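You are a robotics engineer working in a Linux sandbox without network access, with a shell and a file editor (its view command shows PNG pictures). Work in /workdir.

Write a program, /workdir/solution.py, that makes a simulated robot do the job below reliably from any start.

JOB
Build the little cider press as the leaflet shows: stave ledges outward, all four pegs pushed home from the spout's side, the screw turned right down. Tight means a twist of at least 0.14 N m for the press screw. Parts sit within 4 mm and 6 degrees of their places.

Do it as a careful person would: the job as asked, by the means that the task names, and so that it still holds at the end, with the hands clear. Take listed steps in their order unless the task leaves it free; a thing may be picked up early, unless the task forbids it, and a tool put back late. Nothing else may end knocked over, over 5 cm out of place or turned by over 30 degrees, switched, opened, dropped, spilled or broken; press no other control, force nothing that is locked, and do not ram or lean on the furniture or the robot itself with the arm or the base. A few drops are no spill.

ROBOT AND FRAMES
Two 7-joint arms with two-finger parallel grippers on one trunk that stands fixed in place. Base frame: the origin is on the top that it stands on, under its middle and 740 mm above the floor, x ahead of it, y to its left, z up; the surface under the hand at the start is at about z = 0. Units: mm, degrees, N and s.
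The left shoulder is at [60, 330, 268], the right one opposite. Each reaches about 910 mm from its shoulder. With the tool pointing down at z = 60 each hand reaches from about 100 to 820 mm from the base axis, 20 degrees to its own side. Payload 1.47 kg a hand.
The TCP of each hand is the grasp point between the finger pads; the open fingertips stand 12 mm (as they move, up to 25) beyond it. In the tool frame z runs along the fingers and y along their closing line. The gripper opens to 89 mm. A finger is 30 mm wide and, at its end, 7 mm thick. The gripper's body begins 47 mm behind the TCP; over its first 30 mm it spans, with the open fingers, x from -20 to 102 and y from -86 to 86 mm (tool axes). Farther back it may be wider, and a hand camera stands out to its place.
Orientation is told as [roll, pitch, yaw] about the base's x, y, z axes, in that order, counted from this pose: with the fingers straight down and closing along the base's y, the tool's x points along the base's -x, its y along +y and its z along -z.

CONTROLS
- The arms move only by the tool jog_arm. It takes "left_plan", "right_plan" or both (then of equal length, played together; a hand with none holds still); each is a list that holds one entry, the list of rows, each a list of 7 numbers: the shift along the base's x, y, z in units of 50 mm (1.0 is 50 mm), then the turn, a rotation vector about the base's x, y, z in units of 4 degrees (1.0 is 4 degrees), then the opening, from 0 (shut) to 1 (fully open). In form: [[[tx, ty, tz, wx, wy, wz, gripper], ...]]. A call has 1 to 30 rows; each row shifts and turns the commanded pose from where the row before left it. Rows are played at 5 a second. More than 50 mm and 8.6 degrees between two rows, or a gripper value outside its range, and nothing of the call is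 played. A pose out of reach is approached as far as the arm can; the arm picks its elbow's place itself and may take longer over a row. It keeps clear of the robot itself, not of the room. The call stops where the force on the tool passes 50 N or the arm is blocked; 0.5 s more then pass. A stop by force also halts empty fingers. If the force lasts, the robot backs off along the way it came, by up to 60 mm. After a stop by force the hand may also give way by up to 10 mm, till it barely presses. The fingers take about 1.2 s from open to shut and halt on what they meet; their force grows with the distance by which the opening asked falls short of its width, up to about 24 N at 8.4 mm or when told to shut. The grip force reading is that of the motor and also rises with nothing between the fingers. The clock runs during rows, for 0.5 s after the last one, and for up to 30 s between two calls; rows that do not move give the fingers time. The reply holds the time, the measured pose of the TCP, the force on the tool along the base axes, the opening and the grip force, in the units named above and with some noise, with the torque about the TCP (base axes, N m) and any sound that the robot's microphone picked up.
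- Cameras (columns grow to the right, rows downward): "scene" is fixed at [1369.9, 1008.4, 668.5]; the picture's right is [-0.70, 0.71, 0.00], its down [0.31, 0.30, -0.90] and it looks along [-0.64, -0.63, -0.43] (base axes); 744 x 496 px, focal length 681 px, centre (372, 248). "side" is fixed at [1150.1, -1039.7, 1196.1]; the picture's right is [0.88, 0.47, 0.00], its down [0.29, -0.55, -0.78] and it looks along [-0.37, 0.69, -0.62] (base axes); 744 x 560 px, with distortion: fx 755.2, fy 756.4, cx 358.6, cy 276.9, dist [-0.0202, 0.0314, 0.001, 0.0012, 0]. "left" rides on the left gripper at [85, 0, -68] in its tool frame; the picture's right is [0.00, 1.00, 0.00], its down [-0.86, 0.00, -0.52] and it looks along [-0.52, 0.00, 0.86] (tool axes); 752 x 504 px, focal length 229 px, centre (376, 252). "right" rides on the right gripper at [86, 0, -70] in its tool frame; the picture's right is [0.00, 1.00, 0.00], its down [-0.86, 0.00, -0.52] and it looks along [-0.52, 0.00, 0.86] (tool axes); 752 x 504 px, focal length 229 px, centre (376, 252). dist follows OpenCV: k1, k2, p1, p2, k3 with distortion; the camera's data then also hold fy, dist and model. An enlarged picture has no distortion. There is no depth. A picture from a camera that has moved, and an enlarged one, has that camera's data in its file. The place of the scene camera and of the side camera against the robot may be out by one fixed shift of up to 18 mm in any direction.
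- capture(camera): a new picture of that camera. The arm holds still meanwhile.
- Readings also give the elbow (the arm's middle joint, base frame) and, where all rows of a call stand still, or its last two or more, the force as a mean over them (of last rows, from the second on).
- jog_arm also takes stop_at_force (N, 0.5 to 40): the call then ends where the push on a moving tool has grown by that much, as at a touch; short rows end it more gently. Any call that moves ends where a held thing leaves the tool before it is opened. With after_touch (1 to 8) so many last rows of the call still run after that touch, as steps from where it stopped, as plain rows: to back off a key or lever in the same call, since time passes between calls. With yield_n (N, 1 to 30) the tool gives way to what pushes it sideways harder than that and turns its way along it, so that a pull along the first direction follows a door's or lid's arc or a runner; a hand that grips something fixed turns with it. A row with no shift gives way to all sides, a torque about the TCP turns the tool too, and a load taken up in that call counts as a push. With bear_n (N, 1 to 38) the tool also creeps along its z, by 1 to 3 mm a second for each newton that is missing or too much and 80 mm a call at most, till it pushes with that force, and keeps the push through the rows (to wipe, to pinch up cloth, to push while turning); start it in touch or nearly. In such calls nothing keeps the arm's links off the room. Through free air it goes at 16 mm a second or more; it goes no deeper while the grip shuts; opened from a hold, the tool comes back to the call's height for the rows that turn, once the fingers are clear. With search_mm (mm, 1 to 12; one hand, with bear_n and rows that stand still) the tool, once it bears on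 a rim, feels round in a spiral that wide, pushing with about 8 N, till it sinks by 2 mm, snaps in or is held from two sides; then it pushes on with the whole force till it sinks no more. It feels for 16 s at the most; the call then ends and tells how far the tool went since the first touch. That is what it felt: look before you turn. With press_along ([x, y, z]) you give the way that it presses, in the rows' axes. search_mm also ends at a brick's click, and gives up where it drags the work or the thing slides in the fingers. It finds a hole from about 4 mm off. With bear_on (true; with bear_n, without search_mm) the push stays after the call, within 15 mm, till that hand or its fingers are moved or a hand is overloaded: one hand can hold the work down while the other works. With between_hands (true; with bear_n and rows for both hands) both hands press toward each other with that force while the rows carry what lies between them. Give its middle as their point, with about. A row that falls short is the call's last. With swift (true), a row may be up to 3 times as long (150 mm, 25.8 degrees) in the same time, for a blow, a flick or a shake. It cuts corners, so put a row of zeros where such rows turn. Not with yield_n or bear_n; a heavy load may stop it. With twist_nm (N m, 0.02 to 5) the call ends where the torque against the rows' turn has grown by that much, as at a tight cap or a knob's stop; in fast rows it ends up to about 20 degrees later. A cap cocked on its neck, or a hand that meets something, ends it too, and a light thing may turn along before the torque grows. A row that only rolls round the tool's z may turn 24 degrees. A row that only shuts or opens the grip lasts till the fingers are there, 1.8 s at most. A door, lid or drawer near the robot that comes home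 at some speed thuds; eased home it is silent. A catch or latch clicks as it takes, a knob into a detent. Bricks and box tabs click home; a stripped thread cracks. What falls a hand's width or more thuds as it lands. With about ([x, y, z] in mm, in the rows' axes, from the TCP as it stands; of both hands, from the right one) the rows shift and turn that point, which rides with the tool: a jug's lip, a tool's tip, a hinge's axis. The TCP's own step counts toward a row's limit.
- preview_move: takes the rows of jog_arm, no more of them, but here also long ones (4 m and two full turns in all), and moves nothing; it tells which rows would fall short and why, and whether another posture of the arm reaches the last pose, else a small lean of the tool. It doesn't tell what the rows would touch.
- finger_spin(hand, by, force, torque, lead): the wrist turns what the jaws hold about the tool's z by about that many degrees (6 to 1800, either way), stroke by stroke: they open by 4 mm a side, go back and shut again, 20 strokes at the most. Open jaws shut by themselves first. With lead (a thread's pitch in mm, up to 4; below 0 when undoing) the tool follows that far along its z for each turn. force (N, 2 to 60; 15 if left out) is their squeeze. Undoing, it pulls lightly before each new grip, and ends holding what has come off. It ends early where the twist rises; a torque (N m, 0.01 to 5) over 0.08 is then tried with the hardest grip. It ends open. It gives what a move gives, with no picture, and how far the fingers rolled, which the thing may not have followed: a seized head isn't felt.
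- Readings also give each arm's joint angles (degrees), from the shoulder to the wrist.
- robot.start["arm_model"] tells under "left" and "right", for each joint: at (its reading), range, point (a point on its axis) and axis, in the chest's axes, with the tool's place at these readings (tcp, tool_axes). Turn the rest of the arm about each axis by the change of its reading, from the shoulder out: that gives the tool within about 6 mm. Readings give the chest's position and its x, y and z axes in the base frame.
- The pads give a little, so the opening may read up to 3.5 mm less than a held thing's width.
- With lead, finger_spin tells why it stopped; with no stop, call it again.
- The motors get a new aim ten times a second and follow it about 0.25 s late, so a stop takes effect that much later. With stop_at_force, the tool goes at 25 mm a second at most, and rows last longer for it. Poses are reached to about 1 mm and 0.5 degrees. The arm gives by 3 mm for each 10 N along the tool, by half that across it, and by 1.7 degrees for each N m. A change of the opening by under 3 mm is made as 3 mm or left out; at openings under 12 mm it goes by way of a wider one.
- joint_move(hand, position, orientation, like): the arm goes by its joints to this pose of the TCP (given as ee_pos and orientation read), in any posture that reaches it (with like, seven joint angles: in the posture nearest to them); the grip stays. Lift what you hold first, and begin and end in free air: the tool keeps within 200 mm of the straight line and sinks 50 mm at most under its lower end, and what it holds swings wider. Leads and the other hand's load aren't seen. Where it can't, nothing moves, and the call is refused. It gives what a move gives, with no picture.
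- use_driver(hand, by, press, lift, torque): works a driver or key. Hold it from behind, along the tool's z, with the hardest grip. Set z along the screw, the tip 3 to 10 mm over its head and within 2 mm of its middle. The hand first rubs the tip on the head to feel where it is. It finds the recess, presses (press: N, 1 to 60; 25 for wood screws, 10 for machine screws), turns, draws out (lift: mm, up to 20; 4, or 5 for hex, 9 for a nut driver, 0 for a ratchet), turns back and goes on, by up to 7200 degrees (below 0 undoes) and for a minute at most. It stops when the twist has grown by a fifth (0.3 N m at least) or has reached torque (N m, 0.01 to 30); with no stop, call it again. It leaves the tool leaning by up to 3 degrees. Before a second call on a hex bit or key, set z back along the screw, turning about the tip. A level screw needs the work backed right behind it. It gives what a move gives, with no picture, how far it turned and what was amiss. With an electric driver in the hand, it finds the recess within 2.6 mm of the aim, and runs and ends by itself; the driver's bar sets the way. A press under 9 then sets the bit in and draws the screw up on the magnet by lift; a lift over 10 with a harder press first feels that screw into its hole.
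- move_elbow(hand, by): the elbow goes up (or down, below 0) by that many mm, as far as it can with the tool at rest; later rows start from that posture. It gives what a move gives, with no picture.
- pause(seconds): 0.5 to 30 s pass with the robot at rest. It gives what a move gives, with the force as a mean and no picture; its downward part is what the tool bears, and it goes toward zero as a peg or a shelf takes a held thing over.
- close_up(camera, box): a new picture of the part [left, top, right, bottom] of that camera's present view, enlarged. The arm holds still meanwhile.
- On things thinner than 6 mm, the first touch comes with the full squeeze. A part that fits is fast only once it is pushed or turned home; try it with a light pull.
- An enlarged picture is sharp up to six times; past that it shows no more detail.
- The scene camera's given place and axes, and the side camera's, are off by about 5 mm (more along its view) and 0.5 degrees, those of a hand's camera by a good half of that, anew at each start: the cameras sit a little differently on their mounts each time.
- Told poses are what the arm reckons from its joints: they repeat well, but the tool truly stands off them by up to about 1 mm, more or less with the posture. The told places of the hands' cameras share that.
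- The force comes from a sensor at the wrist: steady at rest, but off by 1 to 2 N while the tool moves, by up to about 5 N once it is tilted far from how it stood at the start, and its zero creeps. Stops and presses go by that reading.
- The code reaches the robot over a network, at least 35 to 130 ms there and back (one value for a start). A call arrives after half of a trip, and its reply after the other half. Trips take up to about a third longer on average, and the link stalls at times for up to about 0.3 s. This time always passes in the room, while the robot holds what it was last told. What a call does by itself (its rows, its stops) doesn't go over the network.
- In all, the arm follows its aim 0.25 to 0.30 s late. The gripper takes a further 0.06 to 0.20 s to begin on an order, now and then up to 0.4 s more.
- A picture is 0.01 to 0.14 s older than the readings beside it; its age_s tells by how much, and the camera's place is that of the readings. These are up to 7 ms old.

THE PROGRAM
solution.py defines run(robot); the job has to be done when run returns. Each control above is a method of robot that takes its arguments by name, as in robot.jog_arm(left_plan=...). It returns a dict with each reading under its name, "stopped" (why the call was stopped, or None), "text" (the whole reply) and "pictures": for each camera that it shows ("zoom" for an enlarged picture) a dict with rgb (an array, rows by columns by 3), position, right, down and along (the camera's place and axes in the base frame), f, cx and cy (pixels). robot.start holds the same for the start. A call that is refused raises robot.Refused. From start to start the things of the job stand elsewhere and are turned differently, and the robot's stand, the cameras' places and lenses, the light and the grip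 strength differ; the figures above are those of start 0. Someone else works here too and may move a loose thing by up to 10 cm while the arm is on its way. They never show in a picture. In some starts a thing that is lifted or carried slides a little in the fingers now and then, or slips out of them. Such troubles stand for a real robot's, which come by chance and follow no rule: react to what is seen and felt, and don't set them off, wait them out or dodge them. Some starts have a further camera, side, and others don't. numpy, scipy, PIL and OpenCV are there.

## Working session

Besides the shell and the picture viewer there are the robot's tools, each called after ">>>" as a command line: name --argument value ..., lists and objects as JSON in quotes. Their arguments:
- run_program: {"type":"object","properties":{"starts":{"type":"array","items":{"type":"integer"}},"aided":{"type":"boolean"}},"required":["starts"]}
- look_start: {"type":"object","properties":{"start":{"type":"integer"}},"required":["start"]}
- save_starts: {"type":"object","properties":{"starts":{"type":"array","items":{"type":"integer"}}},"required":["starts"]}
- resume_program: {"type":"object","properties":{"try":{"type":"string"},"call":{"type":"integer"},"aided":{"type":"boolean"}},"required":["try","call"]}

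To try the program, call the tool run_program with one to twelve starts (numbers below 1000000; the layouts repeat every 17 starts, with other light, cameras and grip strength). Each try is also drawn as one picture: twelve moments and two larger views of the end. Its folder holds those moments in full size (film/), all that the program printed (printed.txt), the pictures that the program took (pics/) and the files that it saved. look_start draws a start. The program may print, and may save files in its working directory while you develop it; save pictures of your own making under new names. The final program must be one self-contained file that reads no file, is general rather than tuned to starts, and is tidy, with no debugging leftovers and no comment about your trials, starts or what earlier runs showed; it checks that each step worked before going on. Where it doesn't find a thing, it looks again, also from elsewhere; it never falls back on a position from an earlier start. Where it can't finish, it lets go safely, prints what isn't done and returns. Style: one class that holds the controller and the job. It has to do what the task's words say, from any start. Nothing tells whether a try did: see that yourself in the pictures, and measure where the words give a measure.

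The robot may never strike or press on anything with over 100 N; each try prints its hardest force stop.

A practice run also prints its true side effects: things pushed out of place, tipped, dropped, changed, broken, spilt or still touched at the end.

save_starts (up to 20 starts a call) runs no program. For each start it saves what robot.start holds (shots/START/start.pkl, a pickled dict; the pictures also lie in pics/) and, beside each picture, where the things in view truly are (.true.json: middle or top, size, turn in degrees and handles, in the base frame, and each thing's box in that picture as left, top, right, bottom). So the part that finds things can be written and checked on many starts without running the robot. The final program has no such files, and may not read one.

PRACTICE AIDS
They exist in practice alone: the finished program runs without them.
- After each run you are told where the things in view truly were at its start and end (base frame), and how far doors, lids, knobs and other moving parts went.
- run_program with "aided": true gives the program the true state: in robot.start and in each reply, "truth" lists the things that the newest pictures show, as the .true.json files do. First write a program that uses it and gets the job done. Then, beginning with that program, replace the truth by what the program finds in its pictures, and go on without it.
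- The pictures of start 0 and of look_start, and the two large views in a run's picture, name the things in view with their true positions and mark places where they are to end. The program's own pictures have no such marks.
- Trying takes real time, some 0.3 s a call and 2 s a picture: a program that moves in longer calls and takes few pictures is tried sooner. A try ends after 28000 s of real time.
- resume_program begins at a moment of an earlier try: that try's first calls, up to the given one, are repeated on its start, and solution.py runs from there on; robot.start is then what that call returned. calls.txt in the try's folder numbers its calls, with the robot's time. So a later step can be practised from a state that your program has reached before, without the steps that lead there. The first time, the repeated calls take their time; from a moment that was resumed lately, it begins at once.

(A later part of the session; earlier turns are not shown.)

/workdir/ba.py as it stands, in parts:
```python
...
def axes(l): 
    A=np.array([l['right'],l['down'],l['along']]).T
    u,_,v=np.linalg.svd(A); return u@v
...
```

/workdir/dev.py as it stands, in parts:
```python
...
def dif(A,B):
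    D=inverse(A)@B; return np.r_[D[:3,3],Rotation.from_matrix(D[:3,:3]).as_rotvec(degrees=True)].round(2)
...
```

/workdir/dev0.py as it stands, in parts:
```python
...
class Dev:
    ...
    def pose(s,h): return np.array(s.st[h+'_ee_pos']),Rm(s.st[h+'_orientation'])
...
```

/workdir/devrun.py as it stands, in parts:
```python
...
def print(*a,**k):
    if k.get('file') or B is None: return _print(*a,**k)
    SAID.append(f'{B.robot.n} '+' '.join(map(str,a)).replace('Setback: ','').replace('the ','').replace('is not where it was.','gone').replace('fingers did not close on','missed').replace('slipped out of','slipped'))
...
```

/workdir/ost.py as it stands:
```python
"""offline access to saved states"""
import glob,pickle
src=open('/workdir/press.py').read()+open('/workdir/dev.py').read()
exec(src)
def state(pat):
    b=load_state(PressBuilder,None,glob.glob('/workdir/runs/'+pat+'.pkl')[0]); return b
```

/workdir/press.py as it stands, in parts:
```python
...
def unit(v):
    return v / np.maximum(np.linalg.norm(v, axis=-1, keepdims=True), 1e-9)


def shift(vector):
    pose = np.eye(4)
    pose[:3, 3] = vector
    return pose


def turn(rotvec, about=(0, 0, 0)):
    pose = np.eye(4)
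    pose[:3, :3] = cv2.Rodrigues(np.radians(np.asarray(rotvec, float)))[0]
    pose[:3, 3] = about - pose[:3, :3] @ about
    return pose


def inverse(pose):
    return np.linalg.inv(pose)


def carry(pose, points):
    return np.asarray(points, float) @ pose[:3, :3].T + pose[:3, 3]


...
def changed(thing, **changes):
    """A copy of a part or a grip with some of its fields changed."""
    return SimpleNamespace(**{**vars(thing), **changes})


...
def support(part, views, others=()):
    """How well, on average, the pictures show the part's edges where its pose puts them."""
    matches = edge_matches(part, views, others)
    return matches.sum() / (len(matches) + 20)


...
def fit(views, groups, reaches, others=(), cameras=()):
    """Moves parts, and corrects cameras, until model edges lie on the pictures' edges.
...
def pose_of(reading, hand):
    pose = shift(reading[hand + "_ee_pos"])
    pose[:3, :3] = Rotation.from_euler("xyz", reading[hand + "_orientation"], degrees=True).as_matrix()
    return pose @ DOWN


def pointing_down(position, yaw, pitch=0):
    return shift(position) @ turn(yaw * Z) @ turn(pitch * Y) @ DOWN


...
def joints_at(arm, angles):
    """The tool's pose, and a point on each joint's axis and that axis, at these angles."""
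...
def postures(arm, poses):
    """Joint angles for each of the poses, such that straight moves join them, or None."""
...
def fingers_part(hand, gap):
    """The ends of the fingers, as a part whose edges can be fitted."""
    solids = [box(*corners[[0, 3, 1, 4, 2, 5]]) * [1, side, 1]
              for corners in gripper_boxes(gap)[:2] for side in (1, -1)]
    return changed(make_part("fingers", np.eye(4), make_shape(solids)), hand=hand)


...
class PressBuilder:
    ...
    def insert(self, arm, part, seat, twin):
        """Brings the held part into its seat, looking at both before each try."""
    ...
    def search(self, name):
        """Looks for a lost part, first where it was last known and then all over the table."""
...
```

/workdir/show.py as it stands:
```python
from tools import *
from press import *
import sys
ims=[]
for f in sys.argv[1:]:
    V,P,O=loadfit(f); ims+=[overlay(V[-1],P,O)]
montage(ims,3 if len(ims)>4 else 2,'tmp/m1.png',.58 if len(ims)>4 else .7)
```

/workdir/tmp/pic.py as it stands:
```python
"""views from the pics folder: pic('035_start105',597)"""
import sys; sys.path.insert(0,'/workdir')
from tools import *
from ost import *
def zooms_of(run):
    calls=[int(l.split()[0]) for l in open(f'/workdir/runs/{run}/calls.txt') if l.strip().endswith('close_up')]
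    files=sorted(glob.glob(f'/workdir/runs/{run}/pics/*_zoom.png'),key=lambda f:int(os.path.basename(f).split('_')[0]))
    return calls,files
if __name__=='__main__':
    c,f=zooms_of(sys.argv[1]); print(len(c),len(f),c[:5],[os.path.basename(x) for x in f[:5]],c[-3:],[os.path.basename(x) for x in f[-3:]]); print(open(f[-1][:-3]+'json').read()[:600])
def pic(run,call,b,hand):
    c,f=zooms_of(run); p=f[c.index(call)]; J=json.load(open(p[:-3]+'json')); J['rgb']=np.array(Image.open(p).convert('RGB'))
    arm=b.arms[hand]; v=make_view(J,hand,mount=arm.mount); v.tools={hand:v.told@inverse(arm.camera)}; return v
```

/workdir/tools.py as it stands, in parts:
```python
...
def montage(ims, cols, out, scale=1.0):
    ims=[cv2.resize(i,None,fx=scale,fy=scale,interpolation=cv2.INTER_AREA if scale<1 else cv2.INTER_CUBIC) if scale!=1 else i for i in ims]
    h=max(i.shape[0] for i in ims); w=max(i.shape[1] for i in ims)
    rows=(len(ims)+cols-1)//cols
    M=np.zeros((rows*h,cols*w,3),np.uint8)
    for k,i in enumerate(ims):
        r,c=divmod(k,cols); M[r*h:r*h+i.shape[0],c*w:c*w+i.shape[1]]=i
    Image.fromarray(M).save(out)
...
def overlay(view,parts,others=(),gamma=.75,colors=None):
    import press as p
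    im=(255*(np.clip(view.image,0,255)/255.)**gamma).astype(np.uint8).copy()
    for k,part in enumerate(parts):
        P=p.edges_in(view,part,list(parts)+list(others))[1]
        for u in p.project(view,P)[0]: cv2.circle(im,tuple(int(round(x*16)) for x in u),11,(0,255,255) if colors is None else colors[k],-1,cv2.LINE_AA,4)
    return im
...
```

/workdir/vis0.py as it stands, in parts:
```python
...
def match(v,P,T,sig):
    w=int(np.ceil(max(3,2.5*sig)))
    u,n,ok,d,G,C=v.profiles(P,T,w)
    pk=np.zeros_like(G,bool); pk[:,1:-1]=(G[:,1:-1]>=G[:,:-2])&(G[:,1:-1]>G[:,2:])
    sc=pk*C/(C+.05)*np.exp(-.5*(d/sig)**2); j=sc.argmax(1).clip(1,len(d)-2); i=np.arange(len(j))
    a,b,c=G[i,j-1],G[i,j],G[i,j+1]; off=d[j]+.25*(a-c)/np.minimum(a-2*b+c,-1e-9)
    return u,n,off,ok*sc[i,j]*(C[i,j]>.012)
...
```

View /workdir/tmp/m1.png

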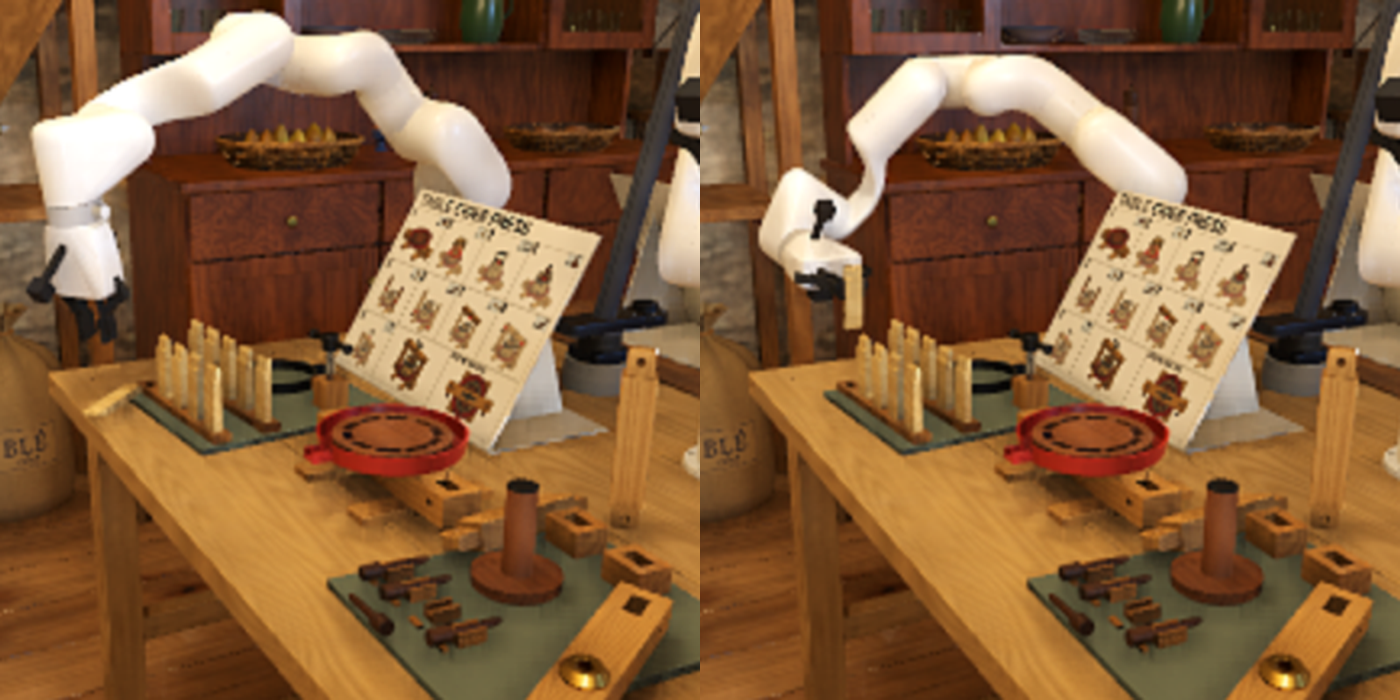

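```bash
cd /workdir && cat > tmp/t17.py <<'E'
from ost import *
import re
b=state('037_start142/state137')
R={'l':[],'r':[]}
seen=set()
for f in glob.glob('runs/03[567]*/log.txt'):
    for l in open(f):
        m=re.match(r'\d+ (joint|jog_a) ([lr]) [\d.]+ (\[.*?\]) (\[.*?\])',l)
        if not m: continue
        h={'l':'left','r':'right'}[m[2]]; arm=b.arms[h]
        T=pose_of({h+'_ee_pos':eval(m[3]),h+'_orientation':eval(m[4])},h)
        w=carry(T,-247*Z)-arm.points[0]
        lean=re.search(r'leant on something, up to (\d+)',l)
        if not lean and (w[2]>60 and np.linalg.norm(w)<560): continue
        key=(h,tuple((w/15).round()),bool(lean))
        if key in seen: continue
        seen.add(key)
        A=postures(arm,[T])
        if A: R[m[2]].append((*A[0][:4],int(lean[1]) if lean else 0,int(f.split('start')[1][:3])))
for k,v in R.items():
    v=np.array(v); v=v[np.argsort(-v[:,1])]; print(k,len(v)); print(v[:34].round().astype(int).tolist()); print('lean',v[v[:,4]>0].round().astype(int).tolist())
print(b.arms['right'].points.round(),b.arms['right'].limits)
for s in ('state151','state153'): print(state('037_start142/'+s).reading['right_joint angles'],state('037_start142/'+s).reading['right_elbow'],state('037_start142/'+s).reading['text'][-600:])
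E
./p tmp/t17.py
```

```text
l 1357
[[-18, 61, -1, 46, 0, 128], [-34, 60, -1, 48, 0, 128], [51, 60, 0, 56, 0, 103], [51, 59, 0, 56, 0, 103], [-18, 59, -1, 57, 0, 128], [-11, 59, 7, 63, 0, 128], [4, 58, 0, 51, 0, 123], [-13, 58, -3, 59, 0, 127], [-15, 57, -1, 62, 0, 126], [49, 57, 0, 62, 0, 118], [51, 57, 0, 54, 0, 103], [-15, 56, -1, 62, 0, 126], [-18, 56, 0, 54, 0, 128], [-15, 56, -1, 55, 0, 126], [49, 56, 0, 62, 0, 118], [-15, 56, -1, 56, 0, 126], [-6, 55, -1, 55, 0, 129], [38, 55, 0, 37, 0, 128], [44, 55, 0, 42, 0, 121], [37, 55, 0, 55, 0, 121], [-36, 55, -1, 66, 0, 128], [-18, 55, 0, 51, 0, 128], [51, 55, 0, 48, 0, 103], [37, 55, 0, 54, 0, 121], [57, 54, 0, 54, 0, 103], [37, 54, 0, 39, 0, 127], [37, 54, 0, 48, 0, 121], [58, 54, 0, 55, 0, 128], [44, 54, 0, 55, 0, 118], [-15, 54, -1, 60, 0, 126], [38, 54, 0, 57, 0, 128], [38, 54, 0, 57, 0, 128], [49, 54, 0, 60, 0, 118], [43, 53, 0, 46, 0, 118]]
lean []
r 698
[[4, 69, -45, 81, 0, 142], [27, 66, 7, 54, 20, 149], [28, 66, 7, 53, 20, 149], [28, 66, 7, 54, 0, 149], [22, 63, 13, 64, 23, 115], [28, 63, 7, 54, 0, 149], [25, 63, 7, 60, 9, 128], [25, 62, 8, 61, 0, 128], [25, 62, 8, 62, 25, 128], [25, 62, 7, 61, 0, 128], [25, 61, 8, 62, 18, 128], [-35, 60, 10, 83, 59, 142], [22, 59, 12, 65, 0, 115], [70, 58, -1, 54, 0, 134], [25, 58, 7, 62, 0, 128], [26, 58, 7, 62, 0, 149], [28, 57, 5, 41, 0, 149], [18, 56, 12, 71, 24, 115], [-35, 56, 10, 86, 36, 142], [23, 56, 7, 65, 0, 128], [11, 56, 0, 64, 28, 142], [11, 56, 0, 64, 28, 142], [11, 55, 0, 58, 19, 142], [23, 54, 7, 68, 24, 128], [26, 54, 6, 61, 0, 149], [78, 53, -13, 82, 0, 108], [-40, 53, 7, 95, 60, 142], [72, 53, -3, 78, 0, 134], [12, 53, 0, 61, 6, 142], [-33, 53, 8, 82, 91, 142], [26, 52, 5, 59, 0, 128], [-35, 52, 7, 86, 56, 142], [-33, 52, 8, 83, 102, 142], [36, 51, 0, 63, 0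, 141]]
lean [[27, 66, 7, 54, 20, 149], [28, 66, 7, 53, 20, 149], [22, 63, 13, 64, 23, 115], [25, 63, 7, 60, 9, 128], [25, 62, 8, 62, 25, 128], [25, 61, 8, 62, 18, 128], [-35, 60, 10, 83, 59, 142], [18, 56, 12, 71, 24, 115], [-35, 56, 10, 86, 36, 142], [11, 56, 0, 64, 28, 142], [11, 56, 0, 64, 28, 142], [11, 55, 0, 58, 19, 142], [23, 54, 7, 68, 24, 128], [-40, 53, 7, 95, 60, 142], [12, 53, 0, 61, 6, 142], [-33, 53, 8, 82, 91, 142], [-35, 52, 7, 86, 56, 142], [-33, 52, 8, 83, 102, 142], [-40, 51, 6, 96, 25, 142], [-4, -8, 0, 84, 36, 142], [-4, -41, 0, 136, 9, 142]]
[[  60. -330.  268.]
 [  60. -330.  268.]
 [ 116. -322.  555.]
 [ 160. -351.  548.]
 [ 454. -527.  622.]
 [ 454. -527.  622.]
 [ 518. -568.  525.]] [[-166. -107. -166.   36. -166.  -86. -166.]
 [ 166.  109.  166.  172.  166.  169.  166.]]
[-24.7, 51.9, -5.0, 82.7, 63.1, 111.3, -143.5] [297.0, -444.0, 408.1] ation: [8.4, 84.0, -75.4]
right_ft_force: [1.0, 1.0, 1.5]
right_ft_torque: [-0.15, 0.0, 0.14]
right_finger_gap: 27.0
right_grasp_force: 28.0
right_joint angles: [-24.7, 51.9, -5.0, 82.7, 63.1, 111.3, -143.5]
right_elbow: [297.0, -444.0, 408.1]
the right upper arm leant on something, up to 102 N
chest position: [-0.1, 0.1, 267.8]
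chest axes: [[1.0, -0.0002, 0.0004], [0.0002, 1.0, -0.0006], [-0.0004, 0.0006, 1.0]]
hardest press of base, trunk or arm so far: 102 N
stops so far: 1
stopped (right hand): the arm was blocked (upper arm on something outside); the commanded pose is now the measured one
[-24.8, 52.8, -4.5, 80.8, 63.9, 111.1, -142.7] [299.3, -445.1, 402.9] ientation: [13.4, 83.9, -70.9]
right_ft_force: [0.0, -0.2, -0.5]
right_ft_torque: [0.05, 0.01, -0.01]
right_finger_gap: 27.0
right_grasp_force: 27.4
right_joint angles: [-24.8, 52.8, -4.5, 80.8, 63.9, 111.1, -142.7]
right_elbow: [299.3, -445.1, 402.9]
the right upper arm leant on something, up to 90 N
chest position: [-0.1, 0.1, 267.8]
chest axes: [[1.0, 0.0, 0.0003], [0.0, 1.0, -0.0005], [-0.0003, 0.0005, 1.0]]
hardest press of base, trunk or arm so far: 102 N
stops so far: 3
stopped (right hand): the arm was blocked (upper arm on something outside); the commanded pose is now the measured one
```

```bash
cd /workdir && cat > tmp/t17.py <<'E'
from ost import *
for run in ['035_start115','036_start128','037_start149','037_start142','037_start136','037_start141','037_start152','037_start147','036_start134','035_start108','036_start121','036_start122','036_start123','036_start126','037_start137','037_start146','037_start150']:
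    st=sorted(glob.glob(f'runs/{run}/state*.pkl'),key=lambda f:int(f.split('state')[1][:-4]))[0]
    b=state(st[5:-4]); C=b.clutter; C=C[(C[:,2]>200)&(C[:,0]<400)&(abs(C[:,1])<300)]
    top=C[C[:,2]>np.percentile(C[:,2],97)-25]
    o=np.argsort(top[:,1]); print(run,len(C),'right end',top[o[3]].round(),'left end',top[o[-4]].round(),'maxz',np.percentile(C[:,2],99).round())
b=state('037_start142/state151'); arm=b.arms['right']; C=b.clutter; C=C[(C[:,2]>150)]
a=np.array(b.reading['right_joint angles']); T,P,A=joints_at(arm,a)
up=unit(P[2]-P[1]); side=A[1]*np.sign(A[1]@np.cross(Z,up)); fw=np.cross(side,up)
Q=(C-P[1])@np.c_[fw,side,up]; d=np.linalg.norm(Q-[0,60,80],axis=1); print(side,A[1]); print(Q[np.argsort(d)[:12]].round(), C[np.argsort(d)[:3]].round())
E
./p tmp/t17.py
```

```text
035_start115 2892 right end [ 177. -273.  241.] left end [167. 152. 260.] maxz 263.0
036_start128 2712 right end [ 147. -274.  252.] left end [145. 157. 256.] maxz 265.0
037_start149 2634 right end [ 155. -274.  257.] left end [170. 151. 257.] maxz 265.0
037_start142 2786 right end [ 160. -268.  259.] left end [164. 155. 246.] maxz 273.0
037_start136 2978 right end [ 159. -287.  246.] left end [170. 140. 253.] maxz 267.0
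037_start141 2444 right end [ 163. -268.  263.] left end [147. 157. 249.] maxz 265.0
037_start152 2818 right end [ 156. -273.  261.] left end [163. 154. 262.] maxz 268.0
037_start147 2734 right end [ 159. -266.  254.] left end [164. 160. 252.] maxz 267.0
036_start134 2832 right end [ 168. -285.  255.] left end [158. 139. 251.] maxz 267.0
035_start108 2617 right end [ 157. -265.  248.] left end [169. 156. 241.] maxz 269.0
036_start121 2981 right end [ 158. -298.  264.] left end [169. 125. 247.] maxz 268.0
036_start122 2504 right end [ 157. -271.  256.] left end [155. 154. 253.] maxz 265.0
036_start123 2480 right end [ 155. -268.  251.] left end [149. 157. 257.] maxz 261.0
036_start126 2553 right end [ 160. -272.  262.] left end [144. 153. 239.] maxz 265.0
037_start137 2789 right end [ 155. -283.  261.] left end [150. 142. 264.] maxz 270.0
037_start146 2552 right end [ 176. -277.  249.] left end [143. 150. 240.] maxz 263.0
037_start150 2851 right end [ 160. -268.  260.] left end [172. 158. 259.] maxz 266.0
[0.42 0.91 0.  ] [0.42 0.91 0.  ]
[[ 36.  98.  43.]
 [ 35.  98.  41.]
 [ 37.  98.  44.]
 [ 36.  99.  42.]
 [ 37.  96.  38.]
 [ 37.  97.  38.]
 [ 37. 100.  38.]
 [ 31. 106.  40.]
 [ 33. 106.  41.]
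 [ 31. 108.  40.]
 [ 46.  97.  44.]
 [ 45.  98.  42.]] [[ 152. -264.  266.]
 [ 150. -264.  266.]
 [ 153. -265.  266.]]
```

```bash
cd /workdir && cat > tmp/t17.py <<'E'
from ost import *
import re
def house(arm,a,tree):
    T,P,A=joints_at(arm,a)
    pts=P[1]+np.array([[50,0],[58,45],[48,90],[25,135],[0,180]])@np.array([A[1],A[2]*np.sign(A[2]@(P[2]-P[1]))])
    return tree.query(pts)[0]
b=state('037_start142/state137')
for h in b.arms: print(h,b.arms[h].axes[:3].round(2),b.arms[h].zero, joints_at(b.arms[h],np.zeros(7))[2][:3].round(2))
R={'l':[],'r':[]}; park=[]
for f in glob.glob('runs/03[567]*/log.txt'):
    run=f.split('/')[1]; seen=set()
    st=sorted(glob.glob(f'runs/{run}/state*.pkl'),key=lambda f:int(f.split('state')[1][:-4]))
    if not st: continue
    b=state(st[0][5:-4]); tree=cKDTree(b.clutter)
    park.append([house(b.arms['right'],postures(b.arms['right'],[pointing_down(p,150)])[0],tree).min() for p in ([350,-480,360],[360,-430,360])])
    for l in open(f):
        m=re.match(r'\d+ (joint|jog_a) ([lr]) [\d.]+ (\[.*?\]) (\[.*?\])',l)
        if not m: continue
        h={'l':'left','r':'right'}[m[2]]; arm=b.arms[h]
        T=pose_of({h+'_ee_pos':eval(m[3]),h+'_orientation':eval(m[4])},h)
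        w=carry(T,-247*Z)-arm.points[0]
        lean=re.search(r'leant on something, up to (\d+)',l)
        if not lean and (h=='left' or (w[2]>60 and np.linalg.norm(w)<560)): continue
        key=(h,tuple((w/20).round()),bool(lean))
        if key in seen: continue
        seen.add(key)
        A=postures(arm,[T])
        if A: d=house(arm,A[0],tree); R[m[2]].append((d.min(),d.argmin(),*A[0][:2],int(lean[1]) if lean else 0,int(f.split('start')[1][:3])))
v=np.array(R['r']); v=v[np.argsort(v[:,0])]; print(len(v)); print(v[:45].round().astype(int).tolist()); print('lean',v[v[:,4]>0][:,0].round()); print(np.percentile(v[:,0],[5,10,25,50])); print(np.sort(park,0)[:4].round())
E
./p tmp/t17.py
```

```text
left [[ 0.    0.   -1.  ]
 [ 0.98  0.19  0.  ]
 [ 0.15 -0.78 -0.61]] [  78.88  -52.66  -43.92  128.88  -33.48   93.7  -133.93] [[ 0.  0. -1.]
 [-0.  1.  0.]
 [-0. -0. -1.]]
right [[ 0.    0.    1.  ]
 [-0.14  0.99  0.  ]
 [ 0.19  0.03  0.98]] [  7.87  11.15 -40.89  82.     7.29  89.52 147.44] [[ 0.  0.  1.]
 [-0.  1.  0.]
 [ 0.  0.  1.]]
1650
[[38, 2, 4, 69, 0, 142], [54, 1, -25, 50, 45, 142], [54, 1, -35, 60, 59, 142], [55, 1, -35, 56, 36, 142], [56, 1, -33, 52, 102, 142], [56, 1, -35, 52, 56, 142], [58, 2, 11, 56, 28, 142], [59, 1, -40, 53, 60, 142], [59, 2, 11, 55, 26, 142], [59, 1, -40, 51, 25, 142], [59, 1, -9, 50, 0, 134], [62, 2, 12, 53, 6, 142], [63, 2, 21, 64, 27, 115], [63, 1, -9, 45, 0, 134], [63, 2, 11, 52, 22, 142], [64, 2, 22, 63, 23, 115], [64, 1, -2, 43, 0, 102], [65, 2, 25, 63, 9, 128], [66, 1, -10, 39, 0, 118], [66, 3, 28, 66, 20, 149], [66, 3, 28, 66, 0, 149], [66, 1, -10, 39, 0, 135], [66, 2, 25, 62, 0, 128], [67, 1, -2, 40, 0, 102], [67, 2, 25, 62, 25, 128], [67, 2, 25, 62, 0, 128], [67, 1, -2, 39, 0, 102], [68, 2, 25, 61, 18, 128], [68, 2, 11, 49, 0,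 142], [69, 0, -27, 9, 0, 142], [69, 2, 22, 59, 0, 115], [70, 1, 1, 39, 0, 102], [70, 1, -1, 44, 0, 134], [70, 1, 1, 39, 0, 102], [71, 0, -26, 8, 0, 118], [71, 1, -1, 43, 0, 134], [72, 2, 18, 56, 24, 115], [72, 1, -10, 32, 0, 118], [72, 2, 28, 63, 0, 149], [72, 1, -3, 39, 0, 134], [72, 1, -10, 32, 0, 135], [72, 2, 25, 58, 0, 128], [72, 1, 1, 36, 0, 102], [72, 2, 25, 58, 0, 128], [72, 1, -7, 27, 0, 102]]
lean [54. 54. 55. 56. 56. 58. 59. 59. 59. 62. 63. 63. 64. 65. 66. 67. 68. 72. 75. 86. 87.]
[ 86.5   95.39 104.4  114.22]
[[61. 68.]
 [63. 69.]
 [63. 70.]
 [64. 70.]]
```

```bash
cd /workdir && ./lg 037_start137 286 356 170 | grep "^#" | cut -c1-200 | head -60
```

```text
# fit inspect stave [-2.23 -0.57 -1.77 0.15 0.23 -0.14] s0.61/0.68
# put stave left cost 3.5 [9]
# fit guide bed [-2.02 2.58 -0.1 0. 0. 0.38] 0.46
# fit held stave [ 0.04 -0.17 14.8 -0.03 0.03 0.01] s0.35/0.35 9s
# fit guide bed [-0.07 1.08 0.5 0. 0. -0.97] 0.61
# enter True [ 0.31 -0.13 -1.95 -0.04 0.01 0.96]
# fit sits stave [ 0.6 -0.76 16.04 -0.64 -0.32 -1.13] s0.43/0.33
# sits False short 14.1
# EXC the stave does not sit in its place
#state 309 ['stave']
# inspect stave ([471.2,226.2,68.8],[44.6,-0.3,-0.7]) left grip ([0.0,0.0,91.0],[-90.0,0.0,180.0]) 11
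# fit inspect stave [-0.97 -0.56 1.17 0.01 -0.04 2.98] s0.39/0.43
# EXC the stave is not where it was
#state 314 ['stave']
# stave [0.81 0.64 1.13]
# stave [0.86 0.54 1.77]
# stave [0.81 0.45 0.82]
# stave [0.74 0.58 1.28]
# stave [0.84 0.63 1.54]
# stave [0.84 0.43 1.34]
# stave [1. 0.54 1.51]
# 325 survey_again [470. 225. 118.] new [('stave',([617.5,354.2,11.7],[14.3,83.5,161.7]),(0.75)),('peg',([525.5,-54.3,7.3],[99.6,73.6,1.7]),(0.45))] missing {} 38
#state 325 ['stave']
# inspect stave ([538.7,-76.3,11.6],[0.8,0.1,0.3]) left grip ([0.0,0.0,91.0],[-90.0,0.0,180.0]) 11
# fit inspect stave [-4.03 0.78 -2.43 0.1 0.44 1.59] s0.62/0.67
# put stave left cost 0.5 [9]
# fit guide bed [ 2.54 1.04 0.62 0.01 -0. 0.07] 0.66
# fit held stave [-0.03 -0.44 12.03 0.06 0. -0.05] s0.33/0.44 25s
# fit guide bed [ 0.04 -0.07 0.06 0. -0. -0.15] 0.60
# enter True [-0.22 -0.15 0.71 -0.11 -0.16 0.02]
# fit sits stave [ 1.27 -1.07 13.32 -0.71 -0.48 -0.42] s0.43/0.34
# sits False short 14.0
# EXC the stave does not sit in its place
#state 350 ['stave']
# inspect stave ([471.4,225.7,68.7],[44.3,-0.6,-0.8]) left grip ([0.0,0.0,91.0],[-90.0,0.0,180.0]) 11
# fit inspect stave [ 2.52 0.04 -0.47 -0.11 0.14 -11.48] s0.35/0.42
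# EXC the stave is not where it was
#state 355 ['stave']
```

```bash
cd /workdir && grep -H "^#  fingers\|^#  mount" runs/037*/log.txt | sed 's/runs.037_start//; s/.log.txt:# //' | paste - - - - | sed 's/\t[0-9]* / /g; s/  */ /g'; grep "fit held\|^# put\|fit guide" runs/037_start137/log.txt | cut -c1-100 | head -40; ls runs/037_start137/fit*held* | tail -4; ./p show.py '037_start137/fit0299*' '037_start137/fit0340*' 2>&1 | tail -2
```

```text
136 fingers [ 0.17 -0.38 -1.62] 0.73 mount left [1.01 3.07 8.49 0.16 0.22 0.07] fingers [ 1.21 0.16 -1.38] 0.76 mount right [-0.96 0.62 2.05 0.05 -0.14 -0.1 ]
137 fingers [-0.95 3.25 0.74] 0.5 mount left [-3.19 -5.47 -3.16 -0.68 0.21 0.46] fingers [ 0.8 -0.33 -1.69] 0.75 mount right [ 0.79 1.3 -3.02 0.06 0.01 0.04]
141 fingers [ 1. 0.9 -1.53] 0.74 mount left [ 1.1 -1.02 1.68 0.05 0.28 0.07] fingers [ 0.54 0.18 -2.02] 0.73 mount right [ 0.3 -0.98 -4.61 0.14 -0.06 -0.07]
142 fingers [ 0.68 0.38 -0.73] 0.75 mount left [-0.81 2.77 4.64 -0.05 0.09 -0.09] fingers [ 0.18 0.08 -1.4 ] 0.74 mount right [ 0.91 1.8 -0.88 0.18 -0.08 -0.03]
146 fingers [ 0.35 0. -1.41] 0.76 mount left [-0.02 1.21 -5.16 -0.14 0.13 0.01] fingers [ 0.46 0.5 -1.71] 0.73 mount right [-0.08 -0.25 0.45 -0.05 0.2 0.13]
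147 fingers [-0.02 -1.03 -1.36] 0.71 mount left [ 1.46 0.47 1.32 0.31 -0.33 0.09] fingers [ 0.97 -0.06 -1.65] 0.71 mount right [-4.13 1.44 4.72 0.07 0.1 0. ]
148 fingers [ 0.63 0.12 -1.9 ] 0.72 mount left [-2.61 -0.93 -2.93 0.06 0.09 -0.3 ] fingers [ 0.43 0.22 -1.41] 0.75 mount right [ 1.3 -2.86 5.14 -0.3 -0.06 -0.15]
149 fingers [ 0.09 0.56 -1.59] 0.72 mount left [ 0.54 -1.1 -3. -0.3 0.16 0.29] fingers [-0.2 -0.42 -1.44] 0.71 mount right [-1.12 3.78 -2.37 -0.15 -0.02 0.05]
150 fingers [ 0.58 -0.23 -1.01] 0.75 mount left [ 1.49 -0.1 -0.64 -0.3 -0.23 0.21] fingers [ 1.2 -0.37 -2.13] 0.75 mount right [ 0.2 -0.59 -3.86 -0. -0.13 -0.13]
152 fingers [ 0.63 -0.41 -2.32] 0.73 mount left [-1.13 -0.49 -9.01 0.42 -0.13 0.07] fingers [ 0.82 -0.35 -2.15] 0.74 mount right [ 3. -0.2 -4.55 -0.38 -0.11 -0.06]
# put stave right cost 0.0 [2]
#  fit guide bed [ 0.03 -0.64  0.19 -0.    0.    0.02] 0.78
#  fit held stave [-0.3  -0.13  1.42 -0.09 -0.13  0.  ] s0.71/0.64 2s
#  fit guide bed [0.04 0.02 0.18 0.   0.01 0.01] 0.80
# put stave right cost 0.5 [4]
#  fit guide bed [ 0.18  0.66 -0.09 -0.   -0.01 -0.02] 0.80
#  fit held stave [-0.06 -0.26  0.24  0.11 -0.05 -0.02] s0.64/0.55 2s
#  fit guide bed [-0.03  0.    0.01 -0.   -0.01 -0.  ] 0.81
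# put stave right cost 0.8 [6]
#  fit guide bed [-0.64  0.05  0.06  0.01  0.01 -0.01] 0.78
#  fit held stave [-0.17 -0.46  0.74  0.14 -0.15 -0.03] s0.65/0.57 2s
#  fit guide bed [-0.   -0.02 -0.05  0.    0.    0.03] 0.78
# put stave right cost 1.0 [3]
#  fit guide bed [ 0.32 -0.4  -0.14 -0.   -0.   -0.04] 0.77
#  fit held stave [ 0.07 -0.1   1.33  0.08  0.06 -0.05] s0.68/0.69 2s
#  fit guide bed [-0.03  0.1   0.41  0.   -0.    0.03] 0.77
# put stave right cost 1.0 [5]
#  fit guide bed [-0.15  0.4  -0.25  0.   -0.    0.01] 0.78
#  fit held stave [-0.11 -0.18  0.6   0.08 -0.05 -0.01] s0.67/0.60 2s
#  fit guide bed [ 0.07  0.01 -0.    0.01 -0.01  0.  ] 0.77
# put stave right cost 0.7 [7]
#  fit guide bed [-0.09 -0.23 -0.16  0.    0.   -0.01] 0.74
#  fit held stave [-0.05 -0.17  1.13  0.1  -0.14 -0.01] s0.64/0.62 2s
#  fit guide bed [-0.03 -0.06  0.15 -0.    0.01  0.  ] 0.74
# put stave right cost 2.7 [1]
#  fit guide bed [ 0.25 -0.6   0.14 -0.    0.   -0.  ] 0.76
#  fit held stave [-0.22 -0.27  0.71 -0.03 -0.09 -0.01] s0.68/0.67 1s
#  fit guide bed [-0.02 -0.03 -0.14 -0.    0.    0.01] 0.76
# put stave left cost 3.5 [9]
#  fit guide bed [-2.02  2.58 -0.1   0.    0.    0.38] 0.46
#  fit held stave [ 0.04 -0.17 14.8  -0.03  0.03  0.01] s0.35/0.35 9s
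#  fit guide bed [-0.07  1.08  0.5   0.    0.   -0.97] 0.61
# put stave left cost 0.5 [9]
#  fit guide bed [ 2.54  1.04  0.62  0.01 -0.    0.07] 0.66
#  fit held stave [-0.03 -0.44 12.03  0.06  0.   -0.05] s0.33/0.44 25s
#  fit guide bed [ 0.04 -0.07  0.06  0.   -0.   -0.15] 0.60
# put stave left cost 0.5 [9]
#  fit guide bed [ 2.42  0.93  0.5   0.01 -0.    0.04] 0.66
#  fit held stave [-0.04 -0.36 12.71  0.01 -0.03 -0.02] s0.32/0.34 19s
#  fit guide bed [ 0.06 -0.07  0.04  0.   -0.   -0.12] 0.62
runs/037_start137/fit0275_held.pkl
runs/037_start137/fit0300_held.pkl
runs/037_start137/fit0341_held.pkl
runs/037_start137/fit0382_held.pkl
                             ~~~~~~~~~~~~~~~~~~~~~~~~~~~~~~~~^^^
IndexError: list index out of range
```

```bash
cd /workdir && ./lg 037_start137 14 38 130 | head -22; cat > tmp/t15.py <<'E'
import sys; sys.path.insert(0,'tmp')
from pic import *
import tools
run='037_start137'
b=state(run+'/state309'); c,f=zooms_of(run); print(c[:16]); arm=b.arms['left']
about=turn(-np.degrees(3.25/220)*X,230*Z); m0=inverse(arm.camera)@inverse(about)@arm.camera@arm.mount; arm.mount=m0; print(dif(np.eye(4),m0))
V=[pic(run,k,b,'left') for k in c[6:15:2]]; W=[pic(run,k,b,'left') for k in c[5:14:2]]
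F=fingers_part('left',20.)
for y in range(-4,5):
    G=changed(F,pose=shift(y*Y)); fit(V,[([G],[1,2,1,0,0,0])],(1.5,1,.7,.5,.4,.3)); print(y,G.pose[:3,3],round(support(G,V),2))
print(support(b.parts[0],W))
tools.montage([tools.overlay(V[0],[F]),tools.overlay(V[4],[F]),tools.overlay(W[0],[b.parts[0]]),tools.overlay(W[4],[b.parts[0]])],2,'tmp/m1.png',1)
E
./p tmp/t15.py
```

```text
14 l 18.5 [410.1,190.2,363.0] [-0.1,12.0,179.9] F [0.67,-0.12,0.13] T [-0.03,0.02,-0.01] g 88.7 
16 l 24.6 [410.0,190.4,364.0] [-0.1,12.0,179.9] F [-0.04,0.21,-0.05] T [-0.06,-0.04,-0.01] g 20.3 
17 joint l 28.1 [432.6,185.8,269.6] [-0.2,0.0,48.9] F [-0.2,0.1,0.0] T [-0.01,-0.02,0.0] g 20.3 
18 l 29.3 [432.5,185.8,269.6] [-0.3,0.0,48.9] F [0.01,0.1,0.09] T [-0.03,0.03,-0.01] g 20.3 
21 joint l 31.6 [432.7,185.5,270.1] [0.0,0.1,103.8] F [0.0,0.0,0.1] T [-0.01,0.0,0.0] g 20.3 
22 l 32.8 [432.6,185.5,270.0] [0.0,0.1,103.7] F [-0.01,0.14,-0.06] T [-0.01,0.01,0.0] g 20.3 
25 joint l 35.1 [432.7,185.6,269.7] [0.1,0.1,158.8] F [0.1,0.3,0.3] T [-0.03,0.0,-0.01] g 20.3 
26 l 36.3 [432.7,185.6,269.7] [0.1,0.1,158.7] F [0.07,0.15,0.02] T [-0.02,0.02,-0.01] g 20.3 
29 joint l 38.5 [432.5,185.4,269.6] [0.0,0.1,-146.0] F [0.2,0.0,-0.1] T [0.0,0.02,-0.01] g 20.3 
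30 l 39.8 [432.5,185.4,269.6] [0.0,0.1,-146.1] F [0.13,0.05,0.0] T [0.0,0.02,-0.01] g 20.3 
33 joint l 42.0 [432.4,185.7,269.9] [0.0,0.2,-91.0] F [0.2,0.2,-0.2] T [-0.03,0.02,-0.01] g 20.3 
34 l 43.3 [432.4,185.7,269.9] [0.0,0.2,-91.1] F [0.1,0.19,-0.07] T [-0.05,0.05,-0.01] g 20.3 
# fingers [-0.95 3.25 0.74] 0.5
# mount left [-3.19 -5.47 -3.16 -0.68 0.21 0.46]
37 joint l 52.3 [489.7,480.4,363.9] [-0.1,12.0,179.9] F [0.3,0.3,0.2] T [-0.04,0.04,-0.02] g 20.3 
38 l 53.5 [489.8,480.1,363.7] [-0.1,11.9,179.9] F [0.26,0.15,0.07] T [-0.01,0.05,-0.01] g 20.3 
[7, 9, 11, 13, 15, 19, 20, 23, 24, 27, 28, 31, 32, 35, 36, 39]
[ 1.24 -5.46 -3.17 -0.69 -0.52  0.02]
-4 [-0.47 -4.1   0.72] 0.42
-3 [-0.69 -3.06  0.09] 0.42
-2 [-0.21 -2.07  0.22] 0.43
-1 [ 0.38 -0.96 -0.49] 0.42
0 [-1.09 -0.35  0.38] 0.44
1 [ 0.68  1.24 -0.16] 0.44
2 [-0.33  2.3   0.37] 0.47
3 [-1.19  3.09  0.73] 0.51
4 [ 0.4   3.37 -0.51] 0.5
0.28673291412945084
```

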